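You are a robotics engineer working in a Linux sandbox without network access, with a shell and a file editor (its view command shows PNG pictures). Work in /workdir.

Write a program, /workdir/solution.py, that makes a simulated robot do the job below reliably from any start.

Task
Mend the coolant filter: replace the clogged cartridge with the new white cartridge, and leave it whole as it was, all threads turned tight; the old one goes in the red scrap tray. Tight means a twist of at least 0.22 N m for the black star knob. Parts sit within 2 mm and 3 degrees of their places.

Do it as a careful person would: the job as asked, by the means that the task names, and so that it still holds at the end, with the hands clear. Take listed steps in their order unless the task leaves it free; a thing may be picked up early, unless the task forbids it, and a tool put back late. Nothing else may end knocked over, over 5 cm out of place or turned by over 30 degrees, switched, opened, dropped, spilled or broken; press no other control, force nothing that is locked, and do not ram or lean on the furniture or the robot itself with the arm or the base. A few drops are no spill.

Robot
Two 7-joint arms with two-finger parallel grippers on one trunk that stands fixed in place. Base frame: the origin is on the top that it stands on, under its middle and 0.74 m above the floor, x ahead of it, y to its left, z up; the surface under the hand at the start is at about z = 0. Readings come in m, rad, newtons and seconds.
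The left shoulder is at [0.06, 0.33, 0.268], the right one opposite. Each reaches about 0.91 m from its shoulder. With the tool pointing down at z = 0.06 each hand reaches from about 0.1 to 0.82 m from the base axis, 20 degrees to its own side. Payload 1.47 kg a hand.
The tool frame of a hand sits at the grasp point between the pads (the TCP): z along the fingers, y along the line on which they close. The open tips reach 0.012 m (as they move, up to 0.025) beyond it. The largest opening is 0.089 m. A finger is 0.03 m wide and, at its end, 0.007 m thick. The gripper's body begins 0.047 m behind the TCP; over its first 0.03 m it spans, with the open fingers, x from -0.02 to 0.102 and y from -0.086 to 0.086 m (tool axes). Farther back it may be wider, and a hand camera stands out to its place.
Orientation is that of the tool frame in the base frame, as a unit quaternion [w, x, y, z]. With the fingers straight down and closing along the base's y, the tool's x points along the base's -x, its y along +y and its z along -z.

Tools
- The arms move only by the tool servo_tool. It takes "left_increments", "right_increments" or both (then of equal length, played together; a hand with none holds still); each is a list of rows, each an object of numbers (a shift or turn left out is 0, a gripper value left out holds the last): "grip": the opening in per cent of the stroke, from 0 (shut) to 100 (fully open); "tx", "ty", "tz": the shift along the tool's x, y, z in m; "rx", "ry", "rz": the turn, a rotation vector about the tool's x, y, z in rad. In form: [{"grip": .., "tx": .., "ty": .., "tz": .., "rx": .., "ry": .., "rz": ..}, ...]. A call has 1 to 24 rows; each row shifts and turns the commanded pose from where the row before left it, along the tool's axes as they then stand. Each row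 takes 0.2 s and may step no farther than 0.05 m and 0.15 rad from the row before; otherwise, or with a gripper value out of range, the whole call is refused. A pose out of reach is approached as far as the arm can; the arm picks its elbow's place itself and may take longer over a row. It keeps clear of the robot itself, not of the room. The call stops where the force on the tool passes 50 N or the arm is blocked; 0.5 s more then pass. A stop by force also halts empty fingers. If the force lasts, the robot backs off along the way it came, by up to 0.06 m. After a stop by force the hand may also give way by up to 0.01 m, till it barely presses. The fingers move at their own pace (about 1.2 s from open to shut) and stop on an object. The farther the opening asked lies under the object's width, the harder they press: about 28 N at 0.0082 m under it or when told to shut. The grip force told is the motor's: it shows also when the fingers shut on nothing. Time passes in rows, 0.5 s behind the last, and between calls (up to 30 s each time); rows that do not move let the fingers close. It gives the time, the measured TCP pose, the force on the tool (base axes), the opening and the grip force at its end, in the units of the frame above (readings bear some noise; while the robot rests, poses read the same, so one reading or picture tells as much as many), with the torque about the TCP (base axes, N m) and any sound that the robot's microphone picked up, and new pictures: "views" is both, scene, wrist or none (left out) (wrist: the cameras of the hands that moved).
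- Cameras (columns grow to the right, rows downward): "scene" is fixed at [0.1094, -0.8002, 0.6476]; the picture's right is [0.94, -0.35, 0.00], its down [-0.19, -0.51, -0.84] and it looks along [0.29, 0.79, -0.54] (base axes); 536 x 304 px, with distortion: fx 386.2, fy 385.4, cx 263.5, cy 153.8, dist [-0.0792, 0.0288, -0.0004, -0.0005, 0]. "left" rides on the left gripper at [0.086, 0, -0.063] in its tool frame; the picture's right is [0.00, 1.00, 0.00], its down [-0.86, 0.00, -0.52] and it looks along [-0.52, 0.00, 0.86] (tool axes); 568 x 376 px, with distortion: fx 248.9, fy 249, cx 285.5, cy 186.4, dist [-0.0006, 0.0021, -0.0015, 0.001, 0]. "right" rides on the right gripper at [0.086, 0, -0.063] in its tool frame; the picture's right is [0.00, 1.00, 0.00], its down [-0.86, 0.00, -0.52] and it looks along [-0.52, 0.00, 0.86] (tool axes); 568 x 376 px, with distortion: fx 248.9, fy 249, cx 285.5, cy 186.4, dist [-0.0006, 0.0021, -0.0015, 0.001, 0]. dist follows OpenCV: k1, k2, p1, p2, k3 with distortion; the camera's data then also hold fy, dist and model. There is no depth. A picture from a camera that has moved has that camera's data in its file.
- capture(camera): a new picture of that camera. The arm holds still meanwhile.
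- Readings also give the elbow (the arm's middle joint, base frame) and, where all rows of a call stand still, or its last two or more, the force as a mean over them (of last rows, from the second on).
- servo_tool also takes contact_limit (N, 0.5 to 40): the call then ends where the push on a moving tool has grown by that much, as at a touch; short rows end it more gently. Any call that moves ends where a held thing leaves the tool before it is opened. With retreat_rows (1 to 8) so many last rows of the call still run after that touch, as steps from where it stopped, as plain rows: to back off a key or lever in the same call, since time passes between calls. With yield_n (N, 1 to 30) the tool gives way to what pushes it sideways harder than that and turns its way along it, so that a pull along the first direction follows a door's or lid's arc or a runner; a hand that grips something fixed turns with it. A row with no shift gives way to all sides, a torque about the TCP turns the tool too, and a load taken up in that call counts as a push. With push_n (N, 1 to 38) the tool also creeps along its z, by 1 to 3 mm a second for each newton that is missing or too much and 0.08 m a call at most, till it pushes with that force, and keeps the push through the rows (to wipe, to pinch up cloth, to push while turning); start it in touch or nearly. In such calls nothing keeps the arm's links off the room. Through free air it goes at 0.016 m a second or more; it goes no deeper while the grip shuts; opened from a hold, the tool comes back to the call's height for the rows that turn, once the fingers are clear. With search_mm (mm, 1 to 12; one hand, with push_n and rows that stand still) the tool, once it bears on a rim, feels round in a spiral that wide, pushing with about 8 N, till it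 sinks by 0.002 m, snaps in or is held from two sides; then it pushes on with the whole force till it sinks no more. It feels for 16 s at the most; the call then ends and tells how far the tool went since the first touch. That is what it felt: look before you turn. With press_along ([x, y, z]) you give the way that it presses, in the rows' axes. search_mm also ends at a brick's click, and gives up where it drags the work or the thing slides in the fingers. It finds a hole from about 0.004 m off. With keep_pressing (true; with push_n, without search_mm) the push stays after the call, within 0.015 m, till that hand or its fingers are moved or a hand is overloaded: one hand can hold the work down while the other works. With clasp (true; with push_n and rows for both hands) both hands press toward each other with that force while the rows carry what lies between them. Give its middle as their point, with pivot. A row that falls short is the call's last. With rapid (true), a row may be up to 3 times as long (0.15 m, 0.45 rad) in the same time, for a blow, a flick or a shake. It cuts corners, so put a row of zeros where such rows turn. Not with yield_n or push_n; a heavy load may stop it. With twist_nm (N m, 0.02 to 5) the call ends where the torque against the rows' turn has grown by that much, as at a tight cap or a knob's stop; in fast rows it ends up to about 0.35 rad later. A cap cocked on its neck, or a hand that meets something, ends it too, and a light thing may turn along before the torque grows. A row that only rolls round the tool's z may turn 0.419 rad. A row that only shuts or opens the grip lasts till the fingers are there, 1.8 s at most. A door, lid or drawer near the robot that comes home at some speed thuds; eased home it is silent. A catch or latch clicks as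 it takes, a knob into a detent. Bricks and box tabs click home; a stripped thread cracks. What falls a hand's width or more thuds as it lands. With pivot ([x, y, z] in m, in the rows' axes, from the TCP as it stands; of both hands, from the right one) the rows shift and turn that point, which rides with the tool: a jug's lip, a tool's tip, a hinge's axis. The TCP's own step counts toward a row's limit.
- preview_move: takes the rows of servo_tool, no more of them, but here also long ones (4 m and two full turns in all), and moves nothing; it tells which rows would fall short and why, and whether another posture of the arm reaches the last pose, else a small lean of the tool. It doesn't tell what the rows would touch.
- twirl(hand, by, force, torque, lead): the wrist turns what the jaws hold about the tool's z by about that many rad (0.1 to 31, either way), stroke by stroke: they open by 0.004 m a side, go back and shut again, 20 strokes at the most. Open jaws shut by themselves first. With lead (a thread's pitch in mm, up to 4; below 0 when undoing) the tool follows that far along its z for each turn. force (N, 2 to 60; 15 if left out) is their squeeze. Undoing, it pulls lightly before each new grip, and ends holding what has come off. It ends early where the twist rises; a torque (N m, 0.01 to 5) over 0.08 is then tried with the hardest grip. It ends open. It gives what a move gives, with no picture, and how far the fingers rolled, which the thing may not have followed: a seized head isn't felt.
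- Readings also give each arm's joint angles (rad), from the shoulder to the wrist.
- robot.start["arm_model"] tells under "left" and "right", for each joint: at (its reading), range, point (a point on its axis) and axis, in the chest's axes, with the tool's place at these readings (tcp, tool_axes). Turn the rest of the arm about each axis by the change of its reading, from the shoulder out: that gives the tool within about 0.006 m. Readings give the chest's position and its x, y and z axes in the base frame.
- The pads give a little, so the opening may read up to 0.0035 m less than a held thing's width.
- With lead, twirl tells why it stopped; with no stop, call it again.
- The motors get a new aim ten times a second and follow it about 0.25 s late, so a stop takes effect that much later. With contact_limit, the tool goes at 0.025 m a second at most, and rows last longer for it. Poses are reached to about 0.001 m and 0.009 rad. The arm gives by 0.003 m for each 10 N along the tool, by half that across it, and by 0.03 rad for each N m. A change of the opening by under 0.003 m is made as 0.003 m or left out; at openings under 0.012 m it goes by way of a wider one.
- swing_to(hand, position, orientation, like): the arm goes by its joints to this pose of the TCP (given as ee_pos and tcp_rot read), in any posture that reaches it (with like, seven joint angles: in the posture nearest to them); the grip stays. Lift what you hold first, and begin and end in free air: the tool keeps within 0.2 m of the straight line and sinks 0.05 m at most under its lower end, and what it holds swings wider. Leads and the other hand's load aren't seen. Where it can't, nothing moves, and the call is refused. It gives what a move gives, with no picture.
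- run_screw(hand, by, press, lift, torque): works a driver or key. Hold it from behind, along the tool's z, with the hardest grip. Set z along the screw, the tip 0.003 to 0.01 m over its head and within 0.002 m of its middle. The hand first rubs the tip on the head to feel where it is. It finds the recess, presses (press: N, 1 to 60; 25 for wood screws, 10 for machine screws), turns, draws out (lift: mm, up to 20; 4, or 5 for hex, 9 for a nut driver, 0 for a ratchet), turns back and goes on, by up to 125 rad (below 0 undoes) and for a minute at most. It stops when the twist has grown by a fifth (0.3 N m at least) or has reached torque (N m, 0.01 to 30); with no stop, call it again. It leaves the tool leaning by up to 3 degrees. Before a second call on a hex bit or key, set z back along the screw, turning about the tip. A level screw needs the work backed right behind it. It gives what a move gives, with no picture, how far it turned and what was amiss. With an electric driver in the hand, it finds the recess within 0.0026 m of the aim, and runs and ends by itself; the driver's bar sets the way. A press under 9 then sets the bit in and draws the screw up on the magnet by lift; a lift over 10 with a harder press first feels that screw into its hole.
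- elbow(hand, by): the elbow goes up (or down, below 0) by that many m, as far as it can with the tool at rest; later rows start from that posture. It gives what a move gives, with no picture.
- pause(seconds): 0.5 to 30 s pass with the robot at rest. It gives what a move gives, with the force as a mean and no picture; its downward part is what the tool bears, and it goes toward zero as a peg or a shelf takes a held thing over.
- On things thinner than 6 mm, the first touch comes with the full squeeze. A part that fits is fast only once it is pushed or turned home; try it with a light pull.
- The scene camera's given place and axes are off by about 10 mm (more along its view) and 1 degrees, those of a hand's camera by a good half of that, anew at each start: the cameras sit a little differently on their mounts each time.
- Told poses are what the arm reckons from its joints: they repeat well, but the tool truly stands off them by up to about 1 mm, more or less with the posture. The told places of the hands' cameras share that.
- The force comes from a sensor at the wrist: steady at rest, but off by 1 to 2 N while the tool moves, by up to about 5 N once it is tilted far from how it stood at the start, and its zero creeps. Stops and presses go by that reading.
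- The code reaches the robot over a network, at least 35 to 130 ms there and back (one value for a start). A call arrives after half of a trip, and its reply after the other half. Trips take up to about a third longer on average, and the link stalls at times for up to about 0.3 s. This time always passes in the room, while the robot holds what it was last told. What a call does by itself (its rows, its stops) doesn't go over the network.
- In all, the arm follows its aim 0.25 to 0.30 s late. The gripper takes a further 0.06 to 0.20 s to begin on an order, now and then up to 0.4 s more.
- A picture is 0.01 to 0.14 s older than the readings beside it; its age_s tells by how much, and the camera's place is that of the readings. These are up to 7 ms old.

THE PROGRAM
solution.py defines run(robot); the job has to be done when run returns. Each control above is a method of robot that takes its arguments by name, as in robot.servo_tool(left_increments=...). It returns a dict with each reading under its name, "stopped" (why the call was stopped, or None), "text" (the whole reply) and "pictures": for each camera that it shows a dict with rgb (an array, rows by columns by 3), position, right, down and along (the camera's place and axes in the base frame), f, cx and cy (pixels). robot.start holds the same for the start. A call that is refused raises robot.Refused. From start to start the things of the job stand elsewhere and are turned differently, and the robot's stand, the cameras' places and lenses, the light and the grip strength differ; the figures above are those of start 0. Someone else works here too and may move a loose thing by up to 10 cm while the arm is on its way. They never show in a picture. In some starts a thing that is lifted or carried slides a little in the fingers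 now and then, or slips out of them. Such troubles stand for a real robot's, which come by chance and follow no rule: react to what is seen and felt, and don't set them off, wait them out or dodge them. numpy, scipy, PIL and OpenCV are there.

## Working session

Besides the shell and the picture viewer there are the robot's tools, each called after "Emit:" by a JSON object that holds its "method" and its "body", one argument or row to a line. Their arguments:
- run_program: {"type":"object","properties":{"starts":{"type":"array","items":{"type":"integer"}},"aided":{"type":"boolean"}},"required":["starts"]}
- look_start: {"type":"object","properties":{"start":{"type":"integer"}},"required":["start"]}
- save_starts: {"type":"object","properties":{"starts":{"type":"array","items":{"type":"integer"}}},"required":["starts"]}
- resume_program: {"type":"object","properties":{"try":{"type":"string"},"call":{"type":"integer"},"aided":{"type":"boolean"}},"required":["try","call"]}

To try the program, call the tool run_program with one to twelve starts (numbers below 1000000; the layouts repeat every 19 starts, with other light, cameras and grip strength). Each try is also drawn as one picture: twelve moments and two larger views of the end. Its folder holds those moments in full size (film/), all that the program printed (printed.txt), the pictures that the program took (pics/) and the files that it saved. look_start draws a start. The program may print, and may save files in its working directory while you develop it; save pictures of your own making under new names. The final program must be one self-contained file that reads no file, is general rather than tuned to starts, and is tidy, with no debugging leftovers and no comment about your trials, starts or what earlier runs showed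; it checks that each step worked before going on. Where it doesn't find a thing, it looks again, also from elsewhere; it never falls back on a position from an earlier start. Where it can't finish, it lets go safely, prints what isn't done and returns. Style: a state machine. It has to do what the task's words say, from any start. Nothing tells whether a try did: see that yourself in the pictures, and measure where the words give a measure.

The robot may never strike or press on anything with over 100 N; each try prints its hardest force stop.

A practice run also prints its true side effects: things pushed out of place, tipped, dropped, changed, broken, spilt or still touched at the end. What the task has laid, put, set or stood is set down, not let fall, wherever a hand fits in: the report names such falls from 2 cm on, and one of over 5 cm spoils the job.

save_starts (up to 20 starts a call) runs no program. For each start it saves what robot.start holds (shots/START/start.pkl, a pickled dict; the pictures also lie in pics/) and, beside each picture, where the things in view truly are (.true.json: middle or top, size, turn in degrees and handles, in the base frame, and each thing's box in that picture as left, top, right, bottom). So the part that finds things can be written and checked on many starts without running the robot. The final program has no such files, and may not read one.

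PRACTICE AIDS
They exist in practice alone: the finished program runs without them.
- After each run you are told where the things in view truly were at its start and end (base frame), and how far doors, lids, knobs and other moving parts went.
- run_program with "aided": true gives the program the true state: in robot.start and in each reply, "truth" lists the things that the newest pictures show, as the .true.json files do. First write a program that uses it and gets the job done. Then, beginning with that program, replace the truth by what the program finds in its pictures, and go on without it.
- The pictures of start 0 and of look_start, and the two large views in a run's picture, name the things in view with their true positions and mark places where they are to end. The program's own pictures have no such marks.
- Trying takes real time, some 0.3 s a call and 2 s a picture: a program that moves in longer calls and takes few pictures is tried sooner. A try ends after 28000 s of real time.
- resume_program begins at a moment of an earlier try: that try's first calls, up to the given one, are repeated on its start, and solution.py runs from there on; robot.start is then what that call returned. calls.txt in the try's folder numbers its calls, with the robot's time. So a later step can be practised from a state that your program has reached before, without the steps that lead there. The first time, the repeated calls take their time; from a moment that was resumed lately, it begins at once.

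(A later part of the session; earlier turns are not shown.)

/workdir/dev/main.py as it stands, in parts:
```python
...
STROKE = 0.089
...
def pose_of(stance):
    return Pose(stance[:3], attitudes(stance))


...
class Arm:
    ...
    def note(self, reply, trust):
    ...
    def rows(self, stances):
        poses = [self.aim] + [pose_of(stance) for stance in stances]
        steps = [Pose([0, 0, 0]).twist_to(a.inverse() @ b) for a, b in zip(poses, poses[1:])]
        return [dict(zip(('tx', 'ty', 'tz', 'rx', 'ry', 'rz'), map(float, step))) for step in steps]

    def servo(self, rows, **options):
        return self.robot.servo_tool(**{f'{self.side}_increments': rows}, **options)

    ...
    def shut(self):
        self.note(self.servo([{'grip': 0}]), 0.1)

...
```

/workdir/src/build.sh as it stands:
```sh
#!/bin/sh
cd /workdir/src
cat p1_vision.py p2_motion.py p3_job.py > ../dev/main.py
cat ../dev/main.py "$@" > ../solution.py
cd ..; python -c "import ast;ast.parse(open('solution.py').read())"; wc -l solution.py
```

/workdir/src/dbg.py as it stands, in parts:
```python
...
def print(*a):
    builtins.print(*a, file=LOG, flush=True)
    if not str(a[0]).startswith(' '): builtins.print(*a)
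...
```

```bash
cd /workdir; sed -n '12,$p' runs/019_start28/full.txt | cut -c1-175 | grep -v "gap\|^      hover" | head -150
```

```text
      twirl [ 0.2092 -0.1006  0.1697] -14.137 None
      twirl [ 0.2094 -0.1001  0.1764] -12.566 None
      twirl [ 0.2098 -0.1006  0.1874] -12.566 it has come off its thread and is still held
 unscrew     star knob         t   248 cpu  0.1 [ 0.21  -0.101  0.187  1.629 -0.014] w 0.0348 j [2.1, -1.2, -0.9, 2.7, -0.8, 1.5, -3.0]
 lift        star knob         t   250 cpu  0.0 [ 0.21  -0.101  0.189  1.629 -0.014] w 0.0348 j [2.1, -1.1, -0.9, 2.7, -0.8, 1.4, -3.1]
 set_down    star knob         t   256 cpu  0.1 [ 0.351 -0.19   0.209 -0.478  0.   ] w 0.0 j [1.5, -0.8, -0.9, 2.5, -0.7, 1.3, -1.6]
star knob: it slipped out of the fingers
 recover     star knob         t   258 cpu  0.0 [ 0.351 -0.19   0.25  -0.478  0.001] w 0.0 j [1.5, -0.8, -0.8, 2.4, -0.6, 1.4, -1.7]
 locate      star knob         t   258 cpu  0.0 [ 0.351 -0.19   0.25  -0.478  0.001] w 0.0 j [1.5, -0.8, -0.8, 2.4, -0.6, 1.4, -1.7]
    ranked [('1.86', [0.367, 0.015, 0.011], 180), ('1.24', [0.221, -0.15, 0.013], 63), ('1.24', [0.22, -0.146, 0.016], 90)]
 search      star knob         t   277 cpu  3.5 [ 0.352 -0.19   0.24  -4.792  0.35 ] w 0.0889 j [0.0, -0.4, 0.5, 2.3, -0.1, 1.3, 2.2]
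    spot #16 [0.365 0.017 0.011] tilt 180.0 err [-1.8, -1.2, -0.5] true tilt 180 share 0.76
 locate      star knob         t   293 cpu  0.4 [ 0.369  0.015  0.091  0.007 -0.26 ] w 0.0437 j [1.0, 0.1, -0.1, 2.4, -0.4, 0.5, -1.9]
 grasp       star knob         t   299 cpu  0.1 [ 0.367  0.017  0.041  0.007 -0.26 ] w 0.0185 j [1.1, 0.3, -0.2, 2.4, -0.4, 0.4, -1.9]
 lift        star knob         t   300 cpu  0.0 [ 0.367  0.017  0.091  0.007 -0.259] w 0.0185 j [1.0, 0.1, -0.1, 2.4, -0.4, 0.5, -1.9]
    spot #18 [ 0.314 -0.264  0.016] tilt 89.4 err [-3.0, 0.3, -1.1] true tilt 90 share 0.69
 set_down    star knob         t   316 cpu  0.8 [ 0.328 -0.287  0.074 -1.257  1.135] w 0.0445 j [0.1, 0.4, -0.5, 2.4, 0.8, 1.5, -3.0]
    spot #19 [ 0.315 -0.265  0.017] tilt 89.0 err [-2.3, -1.2, -0.4] true tilt 90 share 0.86
 locate      star knob         t   323 cpu  0.3 [ 0.312 -0.255  0.08  -1.338 -0.261] w 0.0603 j [0.0, -0.4, 0.5, 2.9, -0.1, 0.7, -1.3]
 grasp       star knob         t   329 cpu  0.1 [ 0.313 -0.256  0.03  -1.35  -0.26 ] w 0.0348 j [-0.1, -0.2, 0.6, 2.9, -0.3, 0.5, -1.1]
 lift        star knob         t   331 cpu  0.0 [ 0.313 -0.256  0.08  -1.349 -0.26 ] w 0.0348 j [0.3, -0.4, 0.2, 2.9, -0.3, 0.7, -1.1]
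    spot #21 [ 0.32  -0.261  0.011] tilt 0.0 err [-2.0, 0.2, -0.6] true tilt 0 share 0.77
 set_down    star knob         t   347 cpu  0.8 [ 0.323 -0.269  0.075 -1.259  1.129] w 0.0595 j [0.1, 0.3, -0.5, 2.5, 0.9, 1.5, -2.9]
    on_rod #22 [ 0.21  -0.102  0.086] tilt 0.0 err [-0.5, -1.9, -0.8] true tilt 0 over seat -0.0
 locate      housing           t   356 cpu  0.1 [ 0.209 -0.101  0.17   0.001  0.001] w 0.0816 j [0.7, -0.7, 0.3, 2.8, 0.2, 1.0, -2.4]
 grasp       housing           t   361 cpu  0.0 [ 0.21  -0.102  0.12   0.001  0.001] w 0.0559 j [0.7, -0.6, 0.4, 2.9, 0.3, 0.8, -2.3]
 lift        housing           t   363 cpu  0.0 [ 0.209 -0.102  0.236  0.     0.001] w 0.0559 j [0.7, -0.7, 0.3, 2.6, 0.2, 1.3, -2.3]
    spot #23 [ 0.34  -0.401  0.044] tilt 0.0 err [-1.7, -0.2, -0.8] true tilt 0 share 0.96
 set_down    housing           t   377 cpu  0.4 [ 0.34  -0.4    0.129 -1.26   0.001] w 0.0816 j [-0.0, -0.5, -0.3, 2.8, -0.2, 0.8, -2.0]
    on_rod #24 [ 0.209 -0.102  0.111] tilt 0.0 err [-0.6, -1.7, -0.6] true tilt 0 over seat -0.3
 locate      retainer          t   384 cpu  0.1 [ 0.209 -0.101  0.187  0.001  0.002] w 0.0476 j [0.8, -0.7, 0.2, 2.7, 0.2, 1.1, -2.3]
 grasp       retainer          t   389 cpu  0.0 [ 0.209 -0.102  0.137  0.001  0.001] w 0.0221 j [0.7, -0.6, 0.3, 2.8, 0.2, 0.9, -2.3]
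 lift        retainer          t   390 cpu  0.0 [ 0.209 -0.102  0.194  0.001  0.   ] w 0.0221 j [0.7, -0.7, 0.2, 2.7, 0.2, 1.1, -2.3]
    spot #25 [ 0.42  -0.52   0.011] tilt 0.0 err [-1.3, 1.1, -0.3] true tilt 0 share 0.95
 set_down    retainer          t   406 cpu  0.3 [ 0.42  -0.52   0.086 -1.571 -0.002] w 0.0481 j [-0.0, 0.0, -0.4, 2.5, 0.0, 0.7, -2.1]
    on_rod #26 [ 0.209 -0.102  0.073] tilt 0.0 err [-0.6, -2.0, -0.9] true tilt 0 over seat -0.9
 locate      clogged cartridge t   415 cpu  0.1 [ 0.209 -0.101  0.158  0.    -0.   ] w 0.0668 j [0.8, -0.6, 0.2, 2.8, 0.1, 1.0, -2.3]
 grasp       clogged cartridge t   420 cpu  0.0 [ 0.209 -0.102  0.107  0.    -0.   ] w 0.0421 j [0.8, -0.5, 0.2, 2.9, 0.2, 0.8, -2.3]
 lift        clogged cartridge t   422 cpu  0.0 [ 0.209 -0.102  0.224  0.    -0.   ] w 0.0421 j [0.8, -0.7, 0.2, 2.7, 0.1, 1.2, -2.3]
    tray #27 [0.18 0.19 0.  ] [0.183, 0.194, 0.018]
    spot #28 [0.184 0.185 0.036] tilt 0.0 err [-0.9, -1.2, -0.0] true tilt 0 share 0.64
    tray #29 [0.18 0.19 0.  ] [0.183, 0.194, 0.018]
 discard     clogged cartridge t   440 cpu  0.6 [0.184 0.185 0.22  0.315 0.002] w 0.0671 j [0.9, 0.2, 0.5, 1.8, -0.1, 1.1, -2.0]
    spot #30 [ 0.296 -0.04   0.032] tilt 0.0 err [-1.5, -1.1, -0.0] true tilt 0 share 0.83
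 locate      new cartridge     t   446 cpu  0.4 [ 0.296 -0.041  0.116 -1.884 -0.001] w 0.0671 j [0.6, -0.2, 0.3, 2.6, 0.1, 0.7, -0.4]
 grasp       new cartridge     t   453 cpu  0.1 [ 0.296 -0.04   0.066 -1.884 -0.001] w 0.0416 j [0.6, -0.0, 0.3, 2.6, 0.0, 0.6, -0.4]
 lift        new cartridge     t   454 cpu  0.0 [ 0.296 -0.04   0.116 -1.883 -0.001] w 0.0411 j [0.6, -0.1, 0.3, 2.5, 0.1, 0.7, -0.4]
 insert      new cartridge     t   455 cpu  0.1 [ 0.296 -0.04   0.123 -1.882 -0.001] w 0.0 j [0.6, -0.2, 0.3, 2.5, 0.1, 0.8, -0.4]
new cartridge: it slipped out of the fingers
 recover     new cartridge     t   461 cpu  0.0 [ 0.296 -0.04   0.25  -1.882 -0.001] w 0.0 j [0.6, -0.4, 0.3, 2.3, 0.1, 1.2, -0.5]
 locate      new cartridge     t   461 cpu  0.0 [ 0.296 -0.04   0.25  -1.882 -0.001] w 0.0 j [0.6, -0.4, 0.3, 2.3, 0.1, 1.2, -0.5]
    ranked [('1.78', [0.303, -0.044, 0.032], 0), ('0.78', [0.278, -0.06, 0.021], 89), ('0.70', [0.278, -0.054, 0.021], 90)]
 search      new cartridge     t   482 cpu  1.9 [ 0.296 -0.04   0.24  -4.352  0.35 ] w 0.0884 j [0.5, -0.2, 0.5, 2.2, -0.2, 1.3, 2.3]
    spot #35 [ 0.303 -0.043  0.032] tilt 0.0 err [-1.4, -0.9, -0.0] true tilt 0 share 0.87
 locate      new cartridge     t   491 cpu  0.4 [ 0.303 -0.044  0.116 -1.886 -0.002] w 0.0663 j [0.9, -0.1, -0.1, 2.5, -0.0, 0.7, -0.4]
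 grasp       new cartridge     t   497 cpu  0.1 [ 0.302 -0.043  0.066 -1.883  0.001] w 0.0408 j [0.9, -0.0, -0.1, 2.6, 0.0, 0.6, -0.4]
 lift        new cartridge     t   498 cpu  0.0 [ 0.302 -0.043  0.116 -1.883  0.001] w 0.0408 j [0.9, -0.1, -0.1, 2.5, -0.0, 0.7, -0.4]
    regauge #37 True slide [-0.3, -0.2, 0.1] [ 0.21  -0.102  0.206] tilt 0.5 err [-0.2, -0.8, 0.1] true tilt 0 over seat 132.1
    regauge #38 True slide [0.6, -0.1, -0.1] [ 0.209 -0.102  0.074] tilt 0.8 err [-0.7, -1.0, 0.2] true tilt 1 over seat 0.2
 insert      new cartridge     t   531 cpu  0.2 [ 0.209 -0.102  0.108 -0.     0.002] w 0.0408 j [1.3, -0.6, -0.4, 2.9, -0.3, 0.8, -2.0]
    on_rod #39 [ 0.209 -0.102  0.074] tilt 0.0 err [-0.6, -1.8, -0.2] true tilt 0 over seat -0.2
 check_seat  new cartridge     t   534 cpu  0.1 [ 0.209 -0.103  0.157 -0.002  0.004] w 0.0671 j [1.3, -0.7, -0.3, 2.8, -0.2, 1.0, -1.9]
    spot #40 [ 0.42  -0.52   0.011] tilt 0.0 err [-1.4, 1.2, -0.3] true tilt 0 share 0.97
 locate      retainer          t   545 cpu  0.3 [ 0.42  -0.52   0.086 -1.57  -0.001] w 0.0481 j [0.6, 0.1, -1.1, 2.5, 0.1, 0.6, -2.1]
 grasp       retainer          t   549 cpu  0.1 [ 0.419 -0.52   0.036 -1.57  -0.001] w 0.0481 j [0.5, 0.3, -0.9, 2.5, 0.4, 0.5, -2.4]
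retainer: it is no longer between the fingers
 recover     retainer          t   559 cpu  0.0 [ 0.42  -0.52   0.25  -1.57  -0.002] w 0.0481 j [0.5, -0.4, -0.9, 2.2, -0.3, 1.2, -1.8]
    spot #42 [ 0.469 -0.537  0.011] tilt 0.0 err [-1.7, 1.0, -0.3] true tilt 0 share 0.97
    spot #43 [ 0.469 -0.536  0.011] tilt 0.0 err [-1.8, 2.0, -0.3] true tilt 0 share 0.95
 locate      retainer          t   569 cpu  0.5 [ 0.468 -0.533  0.09  -1.257 -0.499] w 0.0481 j [0.6, 0.1, -1.0, 2.5, -0.8, 0.4, -1.5]
 grasp       retainer          t   575 cpu  0.1 [ 0.468 -0.532  0.04  -1.257 -0.499] w 0.0216 j [0.5, 0.4, -0.9, 2.5, -0.8, 0.2, -1.4]
 lift        retainer          t   577 cpu  0.0 [ 0.468 -0.532  0.09  -1.257 -0.497] w 0.0216 j [0.6, 0.1, -1.0, 2.5, -0.9, 0.4, -1.5]
    spot #45 [ 0.42  -0.522  0.011] tilt 0.0 err [-1.7, 2.0, -0.3] true tilt 0 share 0.93
 set_down    retainer          t   592 cpu  0.6 [ 0.42  -0.517  0.091 -1.57  -0.497] w 0.0476 j [0.1, -0.0, -0.5, 2.6, -0.9, 0.6, -1.1]
    spot #46 [ 0.42  -0.522  0.011] tilt 0.0 err [-2.0, 1.6, -0.3] true tilt 0 share 0.97
 locate      retainer          t   597 cpu  0.2 [ 0.42  -0.522  0.086 -1.572 -0.   ] w 0.0476 j [0.2, 0.0, -0.7, 2.5, 0.0, 0.7, -2.1]
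 grasp       retainer          t   603 cpu  0.1 [ 0.42  -0.522  0.036 -1.572 -0.   ] w 0.0216 j [0.1, 0.2, -0.6, 2.5, 0.2, 0.5, -2.2]
 lift        retainer          t   605 cpu  0.0 [ 0.42  -0.522  0.086 -1.573 -0.   ] w 0.0216 j [0.2, 0.0, -0.7, 2.5, 0.0, 0.7, -2.1]
 insert      retainer          t   610 cpu  0.1 [ 0.428 -0.352  0.211 -1.114 -0.01 ] w 0.0 j [0.4, -0.4, -0.4, 2.4, -0.2, 1.0, -1.9]
retainer: it slipped out of the fingers
 recover     retainer          t   612 cpu  0.0 [ 0.427 -0.352  0.25  -1.114 -0.009] w 0.0 j [0.4, -0.4, -0.4, 2.3, -0.2, 1.2, -1.9]
 locate      retainer          t   612 cpu  0.0 [ 0.427 -0.352  0.25  -1.114 -0.009] w 0.0 j [0.4, -0.4, -0.4, 2.3, -0.2, 1.2, -1.9]
    ranked [('1.96', [0.434, -0.397, 0.011], 0), ('0.49', [0.542, -0.585, 0.015], 121), ('0.49', [0.541, -0.585, 0.015], 121)]
 search      retainer          t   630 cpu  1.5 [ 0.428 -0.352  0.24  -5.304  0.351] w 0.0884 j [-0.3, -0.2, 0.4, 2.2, -0.2, 1.4, 2.3]
    spot #51 [ 0.433 -0.395  0.011] tilt 0.0 err [-1.5, 0.5, -0.3] true tilt 0 share 0.92
 locate      retainer          t   642 cpu  0.3 [ 0.434 -0.397  0.086 -2.199 -0.001] w 0.0484 j [0.3, -0.1, -0.4, 2.6, -0.0, 0.6, -1.1]
 grasp       retainer          t   648 cpu  0.1 [ 0.434 -0.395  0.036 -2.199 -0.001] w 0.0216 j [0.3, 0.1, -0.4, 2.6, 0.1, 0.5, -1.2]
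 lift        retainer          t   649 cpu  0.0 [ 0.433 -0.395  0.086 -2.199 -0.001] w 0.0216 j [0.3, -0.1, -0.4, 2.6, -0.0, 0.6, -1.1]
 insert      retainer          t   655 cpu  0.1 [ 0.226 -0.107  0.21  -0.114 -0.008] w 0.0 j [1.0, -0.7, -0.1, 2.7, -0.1, 1.1, -2.0]
retainer: it slipped out of the fingers
 recover     retainer          t   657 cpu  0.0 [ 0.226 -0.107  0.25  -0.115 -0.007] w 0.0 j [1.0, -0.7, -0.1, 2.6, -0.1, 1.3, -2.0]
 locate      retainer          t   657 cpu  0.0 [ 0.226 -0.107  0.25  -0.115 -0.007] w 0.0 j [1.0, -0.7, -0.1, 2.6, -0.1, 1.3, -2.0]
    ranked [('1.95', [0.451, -0.122, 0.014], 122), ('0.81', [0.143, 0.124, 0.019], 121), ('0.80', [0.208, -0.159, 0.014], 120)]
 search      retainer          t   674 cpu  1.7 [ 0.226 -0.107  0.24  -4.307  0.35 ] w 0.0889 j [0.9, -0.5, 0.2, 2.5, -0.2, 1.4, 2.3]
    spot #56 [ 0.448 -0.119  0.014] tilt 123.6 err [-2.6, 0.8, 0.3] true tilt 122 share 0.94
 locate      retainer          t   686 cpu  0.4 [ 0.44  -0.128  0.08  -2.648  0.8  ] w 0.0616 j [-0.2, 0.3, 0.7, 2.9, 0.2, -0.8, -0.3]
 grasp       retainer          t   692 cpu  0.1 [ 0.438 -0.125  0.03  -2.643  0.802] w 0.0356 j [-0.1, 0.6, 0.6, 2.8, 0.2, -1.0, -0.4]
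 lift        retainer          t   696 cpu  0.0 [ 0.416 -0.137  0.079 -2.641  0.801] w 0.0356 j [0.4, 0.2, 0.1, 3.0, 0.0, -0.8, -0.0]
 set_down    retainer          t   706 cpu  0.6 [ 0.405 -0.52   0.259 -3.142  1.126] w 0.0 j [-0.5, -0.7, -0.2, 2.9, 1.6, 0.5, -2.0]
retainer: it slipped out of the fingers
 recover     retainer          t   706 cpu  0.0 [ 0.404 -0.52   0.26  -3.142  1.127] w 0.0 j [-0.5, -0.7, -0.2, 2.9, 1.6, 0.5, -2.0]
 locate      retainer          t   706 cpu  0.0 [ 0.404 -0.52   0.26  -3.142  1.127] w 0.0 j [-0.5, -0.7, -0.2, 2.9, 1.6, 0.5, -2.0]
    ranked [('1.94', [0.297, -0.562, 0.011], 0), ('0.71', [0.542, -0.58, 0.015], 121), ('0.69', [0.539, -0.577, 0.015], 121)]
 search      retainer          t   725 cpu  1.4 [ 0.42  -0.52   0.24  -5.726  0.351] w 0.0889 j [-1.6, -0.1, 1.2, 2.0, -0.2, 1.4, 2.2]
    spot #61 [ 0.297 -0.561  0.011] tilt 0.0 err [-1.0, 0.9, -0.3] true tilt 0 share 0.91
 locate      retainer          t   736 cpu  0.2 [ 0.298 -0.561  0.089 -2.642 -0.26 ] w 0.0476 j [-0.7, -0.1, 0.1, 2.6, -0.3, 0.8, -0.9]
 grasp       retainer          t   743 cpu  0.1 [ 0.298 -0.561  0.039 -2.641 -0.26 ] w 0.0216 j [-0.7, 0.0, 0.1, 2.6, -0.4, 0.6, -0.8]
 lift        retainer          t   744 cpu  0.0 [ 0.298 -0.561  0.089 -2.641 -0.259] w 0.0216 j [-0.7, -0.1, 0.1, 2.6, -0.3, 0.8, -0.9]
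    spot #63 [ 0.42  -0.521  0.011] tilt 0.0 err [-1.8, 1.0, -0.3] true tilt 0 share 0.94
 set_down    retainer          t   757 cpu  0.4 [ 0.42  -0.519  0.089 -1.573 -0.262] w 0.0476 j [-0.5, -0.0, 0.1, 2.5, -0.5, 0.6, -1.6]
    spot #64 [ 0.42  -0.521  0.011] tilt 0.0 err [-1.8, 0.7, -0.3] true tilt 0 share 0.96
 locate      retainer          t   759 cpu  0.2 [ 0.42  -0.521  0.087 -1.571  0.001] w 0.0476 j [-0.5, 0.0, 0.0, 2.5, -0.0, 0.7, -2.1]
 grasp       retainer          t   765 cpu  0.1 [ 0.42  -0.521  0.036 -1.571 -0.   ] w 0.0216 j [-0.5, 0.2, 0.0, 2.5, -0.0, 0.5, -2.0]
 lift        retainer          t   767 cpu  0.0 [ 0.42  -0.521  0.086 -1.571 -0.   ] w 0.0216 j [-0.5, 0.0, 0.0, 2.5, -0.0, 0.6, -2.1]
    regauge #66 True slide [-0.1, -0.2, 0.2] [ 0.209 -0.103  0.185] tilt 0.2 err [-0.8, -1.6, -0.8] true tilt 0 over seat 73.5
 insert      retainer          t   779 cpu  0.1 [ 0.21  -0.101  0.136  0.    -0.004] w 0.0216 j [0.7, -0.6, 0.3, 2.8, 0.2, 0.9, -2.3]
    on_rod #67 [ 0.209 -0.101  0.112] tilt 0.0 err [-0.6, -2.2, -0.1] true tilt 0 over seat 0.2
 check_seat  retainer          t   782 cpu  0.1 [ 0.21  -0.101  0.186  0.002 -0.003] w 0.0476 j [0.7, -0.7, 0.3, 2.7, 0.2, 1.1, -2.3]
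    spot #68 [ 0.34  -0.401  0.044] tilt 0.0 err [-1.8, -0.1, -0.8] true tilt 0 share 0.95
 locate      housing           t   789 cpu  0.2 [ 0.34  -0.401  0.128 -1.256  0.   ] w 0.0816 j [-0.1, -0.5, -0.2, 2.8, -0.1, 0.8, -2.1]
 grasp       housing           t   795 cpu  0.1 [ 0.34  -0.401  0.078 -1.257  0.001] w 0.0559 j [-0.1, -0.3, -0.2, 2.9, -0.1, 0.6, -2.1]
 lift        housing           t   796 cpu  0.0 [ 0.34  -0.401  0.128 -1.256  0.   ] w 0.0559 j [-0.1, -0.5, -0.2, 2.8, -0.1, 0.8, -2.1]
    regauge #70 True slide [0.4, -0.5, -0.2] [ 0.21  -0.102  0.218] tilt 0.2 err [0.0, -1.6, -0.7] true tilt 0 over seat 132.1
 insert      housing           t   810 cpu  0.1 [ 0.21  -0.101  0.121 -0.006 -0.004] w 0.0559 j [0.6, -0.6, 0.4, 2.9, 0.3, 0.8, -2.4]
    on_rod #71 [ 0.21  -0.101  0.086] tilt 0.0 err [-0.3, -2.2, -0.8] true tilt 0 over seat 0.0
 check_seat  housing           t   813 cpu  0.0 [ 0.21  -0.101  0.171 -0.006 -0.003] w 0.0811 j [0.6, -0.7, 0.4, 2.8, 0.3, 1.0, -2.4]
    spot #72 [ 0.32  -0.262  0.011] tilt 0.0 err [-2.0, -0.6, -0.6] true tilt 0 share 0.77
 locate      star knob         t   820 cpu  0.3 [ 0.32  -0.261  0.081 -1.228 -0.   ] w 0.0603 j [0.1, -0.4, 0.2, 2.9, 0.2, 0.6, -1.8]
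 grasp       star knob         t   826 cpu  0.1 [ 0.32  -0.261  0.031 -1.257 -0.   ] w 0.0348 j [0.0, -0.2, 0.3, 3.0, 0.1, 0.4, -1.7]
 lift        star knob         t   828 cpu  0.0 [ 0.32  -0.261  0.081 -1.256 -0.   ] w 0.0348 j [0.0, -0.4, 0.3, 2.9, 0.2, 0.7, -1.8]
    regauge #74 True slide [-0.0, -0.3, -0.2] [ 0.21  -0.101  0.185] tilt 0.3 err [-0.2, -1.3, -0.8] true tilt 1 over seat 42.7
    regauge #75 True slide [-0.2, 0.0, -0.5] [ 0.21  -0.101  0.149] tilt 0.9 err [-0.1, -1.5, -0.5] true tilt 0 over seat 7.0
 insert      star knob         t   842 cpu  0.2 [ 0.21  -0.101  0.168  0.006 -0.002] w 0.0348 j [0.6, -0.7, 0.4, 2.8, 0.3, 1.0, -2.4]
      twirl [ 0.2098 -0.1015  0.1644] 21.118 None
      twirl [ 0.2096 -0.1016  0.1605] 16.232 None
      twirl [ 0.2093 -0.1012  0.1601] 0.541 the twist at the wrist rose to the torque asked for
 tighten     star knob         t  1000 cpu  0.1 [ 0.209 -0.101  0.21  -2.58  -0.005] w 0.0603 j [0.6, -0.7, 0.4, 2.7, 0.3, 1.2, 0.2]
    on_rod #76 [ 0.209 -0.101  0.143] tilt 0.0 err [-0.5, -1.3, 0.6] true tilt 0 over seat 0.1
      twirl [ 0.2089 -0.1012  0.1607] 0.017 the twist at the wrist rose to the torque asked for
 check_knob  star knob         t  1026 cpu  0.2 [ 0.209 -0.101  0.211  0.176  0.003] w 0.0603 j [1.2, -0.7, -0.2, 2.7, -0.1, 1.2, -2.2]
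Done: the new cartridge is in, the knob is tight and the clogged cartridge is in the tray.
 finish                        t  1028 cpu  0.0 [ 0.209 -0.101  0.38   0.176  0.003] w 0.0603 j [1.2, -0.7, -0.1, 2.2, -0.1, 1.6, -2.2]
```

View /workdir/runs/019_start28/film.png

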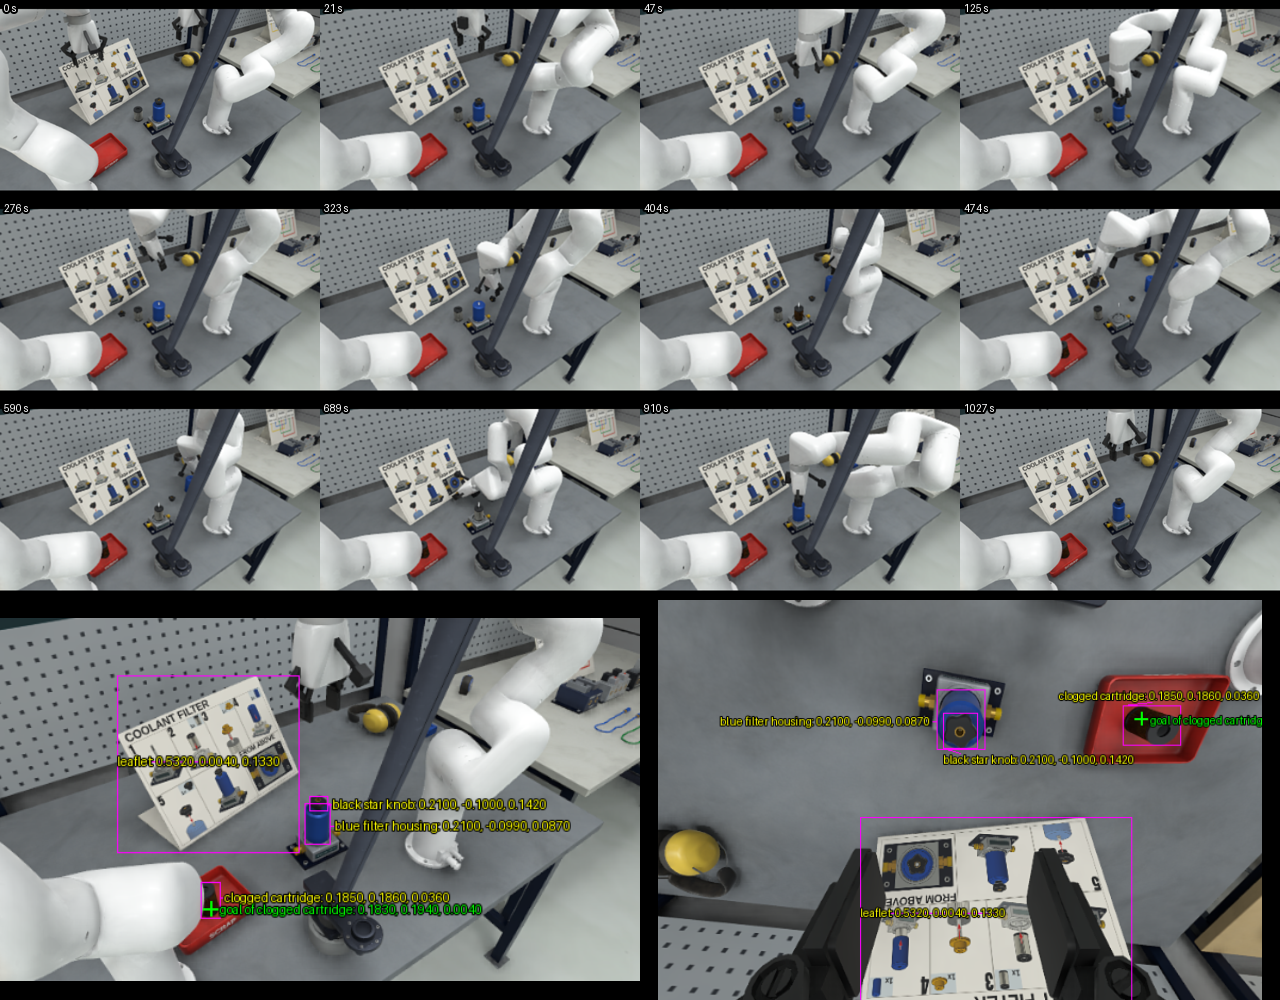

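```bash
cd /workdir; for s in 22 25 31; do echo == $s; grep -B3 -A22 "slipped out" runs/019_start$s/full.txt | cut -c1-150 | grep -v "gap\|^      hover\|^ locate\|^ recover"; done; grep -c "no reach" runs/019*/full.txt; grep -h "room" runs/019*/full.txt | awk '{print $NF}' | sort -n | head -30 | tr '\n' ' '
```

```text
== 22
 lift        housing           t   284 cpu  0.0 [ 0.261 -0.049  0.236 -0.316 -0.001] w 0.056 j [1.2, -0.4, -0.2, 2.4, -0.1, 1.1, -1.8]
 set_down    housing           t   292 cpu  0.1 [ 0.322 -0.24   0.12  -0.938  0.003] w 0.0164 j [0.7, -0.6, -0.4, 2.9, -0.3, 0.8, -1.6]
housing: it slipped out of the fingers
    ranked [('1.85', [0.325, -0.24, 0.044], 0), ('0.18', [0.318, -0.247, 0.028], 91), ('0.17', [0.316, -0.23, 0.028], 90)]
 search      housing           t   318 cpu  1.9 [ 0.321 -0.239  0.24  -4.908  0.35 ] w 0.0887 j [0.3, -0.5, 0.2, 2.5, -0.2, 1.4, 2.3]
    spot #18 [ 0.325 -0.24   0.044] tilt 0.0 err [1.0, 0.6, -0.8] true tilt 0 share 0.96
 grasp       housing           t   338 cpu  0.1 [ 0.325 -0.24   0.078 -0.942  0.   ] w 0.0556 j [0.7, -0.4, -0.4, 2.9, -0.3, 0.6, -1.7]
 lift        housing           t   339 cpu  0.0 [ 0.325 -0.24   0.128 -0.942  0.001] w 0.0556 j [0.7, -0.6, -0.4, 2.8, -0.3, 0.9, -1.7]
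    spot #20 [ 0.32  -0.239  0.044] tilt 0.0 err [1.0, 0.7, -0.8] true tilt 0 share 0.96
 set_down    housing           t   348 cpu  0.4 [ 0.319 -0.24   0.129 -0.943  0.002] w 0.0821 j [0.7, -0.6, -0.4, 2.8, -0.3, 0.9, -1.7]
    on_rod #21 [ 0.26  -0.049  0.112] tilt 0.0 err [0.4, 0.9, -0.2] true tilt 0 over seat 0.1
 grasp       retainer          t   360 cpu  0.0 [ 0.261 -0.049  0.138 -0.314  0.   ] w 0.0216 j [1.1, -0.3, -0.1, 2.6, -0.0, 0.8, -1.8]
 lift        retainer          t   361 cpu  0.0 [ 0.261 -0.049  0.195 -0.314  0.   ] w 0.0216 j [1.1, -0.4, -0.1, 2.5, -0.0, 1.0, -1.8]
    spot #22 [ 0.421 -0.34   0.011] tilt 0.0 err [0.7, 0.4, -0.3] true tilt 0 share 0.96
 set_down    retainer          t   376 cpu  0.3 [ 0.42  -0.34   0.087 -1.254  0.001] w 0.0475 j [0.3, -0.1, -0.3, 2.6, -0.1, 0.6, -1.9]
--
 grasp       new cartridge     t   422 cpu  0.1 [ 0.156 -0.207  0.066 -0.314  0.259] w 0.0412 j [1.4, -1.5, -1.3, 3.1, -1.0, 1.4, -1.5]
 lift        new cartridge     t   425 cpu  0.0 [ 0.156 -0.207  0.116 -0.314  0.257] w 0.0412 j [0.7, -1.0, -0.1, 3.1, 0.1, 1.2, -2.2]
 set_down    new cartridge     t   427 cpu  0.2 [ 0.245 -0.247  0.176 -0.802  0.256] w 0.0032 j [0.5, -0.9, -0.3, 2.9, 0.0, 1.3, -2.0]
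new cartridge: it slipped out of the fingers
    ranked [('1.83', [0.149, -0.193, 0.021], 90), ('1.82', [0.15, -0.193, 0.021], 91), ('1.81', [0.15, -0.193, 0.021], 91)]
 search      new cartridge     t   448 cpu  2.1 [ 0.242 -0.245  0.24  -4.803  0.348] w 0.0887 j [0.4, -0.8, 0.2, 2.6, -0.1, 1.5, 2.3]
    spot #32 [ 0.15  -0.193  0.021] tilt 89.8 err [1.0, 0.6, 0.1] true tilt 90 share 0.85
 grasp       new cartridge     t   463 cpu  0.1 [ 0.155 -0.196  0.035 -3.572 -0.26 ] w 0.0409 j [1.4, -1.1, -1.4, 3.2, -1.1, 1.1, 1.7]
 lift        new cartridge     t   466 cpu  0.0 [ 0.155 -0.196  0.085 -3.572 -0.259] w 0.0409 j [1.1, -1.1, -0.8, 3.2, -0.5, 1.1, 1.5]
      no reach [ 0.27 -0.5   0.04 -2.83  1.13]  fall short: row 13, 14, 15, 16, 17, 18, 19, 20, 21, 22, 23, 24 (row 13: joint 2, 4 at its end (1 is at
    spot #34 [ 0.433 -0.48   0.032] tilt 0.0 err [283.8, -285.9, 11.0] true tilt 90 UNSEEN share 0.76
 set_down    new cartridge     t   486 cpu  1.0 [ 0.428 -0.48   0.093 -3.141  1.132] w 0.0671 j [0.6, -1.5, -2.0, 2.7, -2.7, 0.3, 0.8]
    spot #35 [ 0.433 -0.48   0.032] tilt 0.0 err [283.9, -285.7, 11.0] true tilt 90 UNSEEN share 0.96
 grasp       new cartridge     t   502 cpu  0.1 [ 0.433 -0.48   0.066 -3.455 -0.001] w 0.0416 j [0.2, 0.6, -0.8, 1.9, -2.6, -0.9, 2.5]
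 lift        new cartridge     t   504 cpu  0.0 [ 0.433 -0.48   0.116 -3.456 -0.001] w 0.0416 j [-0.1, 0.4, -0.3, 1.8, -3.0, -0.9, 2.9]
== 25
 grasp       star knob         t   468 cpu  0.1 [ 0.339 -0.361  0.031 -1.292 -0.   ] w 0.0349 j [0.1, -0.2, -0.3, 2.9, -0.1, 0.4, -1.9]
 lift        star knob         t   469 cpu  0.0 [ 0.339 -0.361  0.081 -1.293 -0.001] w 0.0349 j [0.1, -0.4, -0.3, 2.9, -0.2, 0.6, -1.8]
 insert      star knob         t   473 cpu  0.1 [ 0.314 -0.123  0.204 -0.323 -0.001] w 0.0204 j [0.6, -0.5, 0.1, 2.5, 0.0, 1.1, -2.2]
star knob: it slipped out of the fingers
    ranked [('1.50', [0.285, -0.192, 0.011], 0), ('1.45', [0.276, -0.099, 0.016], 90), ('1.37', [0.278, -0.099, 0.016], 90)]
 search      star knob         t   494 cpu  3.4 [ 0.314 -0.123  0.25  -4.557  0.351] w 0.0883 j [0.4, -0.3, 0.4, 2.3, -0.2, 1.4, 2.3]
    spot #39 [ 0.286 -0.195  0.011] tilt 180.0 err [-0.0, -0.5, -0.6] true tilt 180 share 0.68
    spot #40 [ 0.286 -0.194  0.011] tilt 180.0 err [-0.1, -0.4, -0.6] true tilt 180 share 0.73
 grasp       star knob         t   521 cpu  0.1 [ 0.284 -0.193  0.042 -0.617 -0.5  ] w 0.0183 j [0.7, -0.3, 0.1, 3.0, -1.0, 0.6, -0.8]
 lift        star knob         t   522 cpu  0.0 [ 0.284 -0.193  0.092 -0.617 -0.5  ] w 0.0183 j [0.8, -0.5, 0.1, 3.0, -0.7, 0.7, -1.1]
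    spot #42 [ 0.344 -0.364  0.016] tilt 91.9 err [-0.4, 0.3, -1.0] true tilt 90 share 0.84
 set_down    star knob         t   539 cpu  0.8 [ 0.315 -0.378  0.075 -2.515  1.067] w 0.0435 j [-0.0, -1.4, -2.2, 3.1, -1.2, 0.7, -1.3]
    spot #43 [ 0.344 -0.363  0.017] tilt 89.4 err [0.3, 0.5, 0.3] true tilt 90 share 0.83
 grasp       star knob         t   553 cpu  0.1 [ 0.354 -0.356  0.03  -2.519 -0.499] w 0.0349 j [1.2, 0.4, -1.1, 2.5, 0.1, 0.9, -0.6]
 lift        star knob         t   555 cpu  0.0 [ 0.354 -0.356  0.079 -2.518 -0.499] w 0.0349 j [1.5, 0.1, -1.4, 2.5, -0.2, 1.1, -0.4]
== 31
 grasp       new cartridge     t   356 cpu  0.1 [ 0.339 -0.104  0.066 -0.315 -0.001] w 0.0419 j [0.5, -0.1, 0.2, 2.6, 0.0, 0.6, -2.2]
 lift        new cartridge     t   357 cpu  0.0 [ 0.338 -0.104  0.116 -0.315 -0.006] w 0.0208 j [0.5, -0.2, 0.1, 2.6, 0.0, 0.7, -2.2]
new cartridge: it slipped out of the fingers
    ranked [('1.63', [0.34, -0.104, 0.032], 0), ('0.41', [0.483, -0.186, 0.032], 0), ('0.38', [0.488, -0.193, 0.032], 0)]
 search      new cartridge     t   381 cpu  2.0 [ 0.339 -0.105  0.24  -4.56   0.35 ] w 0.0888 j [0.0, -0.3, 0.8, 2.2, -0.1, 1.3, 2.2]
    spot #27 [ 0.34  -0.104  0.032] tilt 0.0 err [0.5, 1.2, -0.0] true tilt 0 share 0.91
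 grasp       new cartridge     t   401 cpu  0.1 [ 0.339 -0.104  0.066 -0.315  0.   ] w 0.0408 j [1.0, -0.1, -0.3, 2.6, -0.0, 0.6, -2.1]
 lift        new cartridge     t   402 cpu  0.0 [ 0.339 -0.104  0.116 -0.316  0.001] w 0.0408 j [1.1, -0.2, -0.4, 2.6, -0.1, 0.7, -2.1]
    regauge #29 True slide [-0.1, -0.0, -0.0] [0.26  0.    0.206] tilt 1.0 err [0.1, 0.3, 0.4] true tilt 1 over seat 132.4
 insert      new cartridge     t   414 cpu  0.1 [ 0.259  0.001  0.108 -0.006  0.002] w 0.0408 j [1.2, -0.1, -0.2, 2.5, -0.0, 0.7, -2.1]
    on_rod #30 [0.26  0.001 0.073] tilt 0.0 err [0.7, 0.8, -0.5] true tilt 0 over seat -0.5
 check_seat  new cartridge     t   418 cpu  0.1 [ 0.259  0.001  0.158 -0.006  0.002] w 0.0672 j [1.2, -0.2, -0.1, 2.4, -0.0, 0.9, -2.1]
    spot #31 [ 0.4   -0.341  0.011] tilt 0.0 err [0.8, -0.1, -0.3] true tilt 0 share 0.95
runs/019_start21/full.txt:0
runs/019_start22/full.txt:1
runs/019_start23/full.txt:0
runs/019_start25/full.txt:0
runs/019_start26/full.txt:0
runs/019_start27/full.txt:0
runs/019_start28/full.txt:0
runs/019_start30/full.txt:0
runs/019_start31/full.txt:0
runs/019_start32/full.txt:0
runs/019_start33/full.txt:0
runs/019_start37/full.txt:0
-8 -8 13 14 14 14 16 16 17 17 18 18 18 18 18 18 18 18 18 18 18 18 18 18 18 18 18 18 18 18 
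```

```bash
cd /workdir; cat > src/x_drop.py <<'EOF'

HAZARD = 0.014
class Trial(Dev):
    def __init__(s, robot):
        super().__init__(robot)
        rng = np.random.default_rng(int(robot.start['pictures']['right']['rgb'].astype(np.int64).sum()))
        arm = s.arm; plain = arm.follow; s.drops = 0
        def follow(stances, **options):
            if arm.load and not options and s.drops < 7 and s.tries < 4:
                hits = np.nonzero(rng.random(len(stances)) < HAZARD)[0]
                if len(hits):
                    k = hits[0]; lo = max(0, k - 18)
                    if lo: plain(stances[:lo])
                    part = stances[lo:k + 3]; rows = arm.rows(part)
                    rows[k - lo]['grip'] = min(100.0, 100 * (arm.width + 0.008) / STROKE)
                    arm.servo(rows); arm.aim = pose_of(part[-1]); s.drops += 1
                    print('  DROP', s.part.name, s.state, stances[k].round(3))
                    load = arm.load; arm.load = None
                    arm.note(s.robot.pause(seconds=1.0), 1.0); arm.load = load
                    arm.shut()
                    print('  DROP failed: still held')
                    if len(stances) > k + 3: return plain(stances[k + 3:])
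                    return False
            return plain(stances, **options)
        arm.follow = follow
EOF
src/build.sh dbg.py x_drop.py
```

```text
1496 solution.py
```

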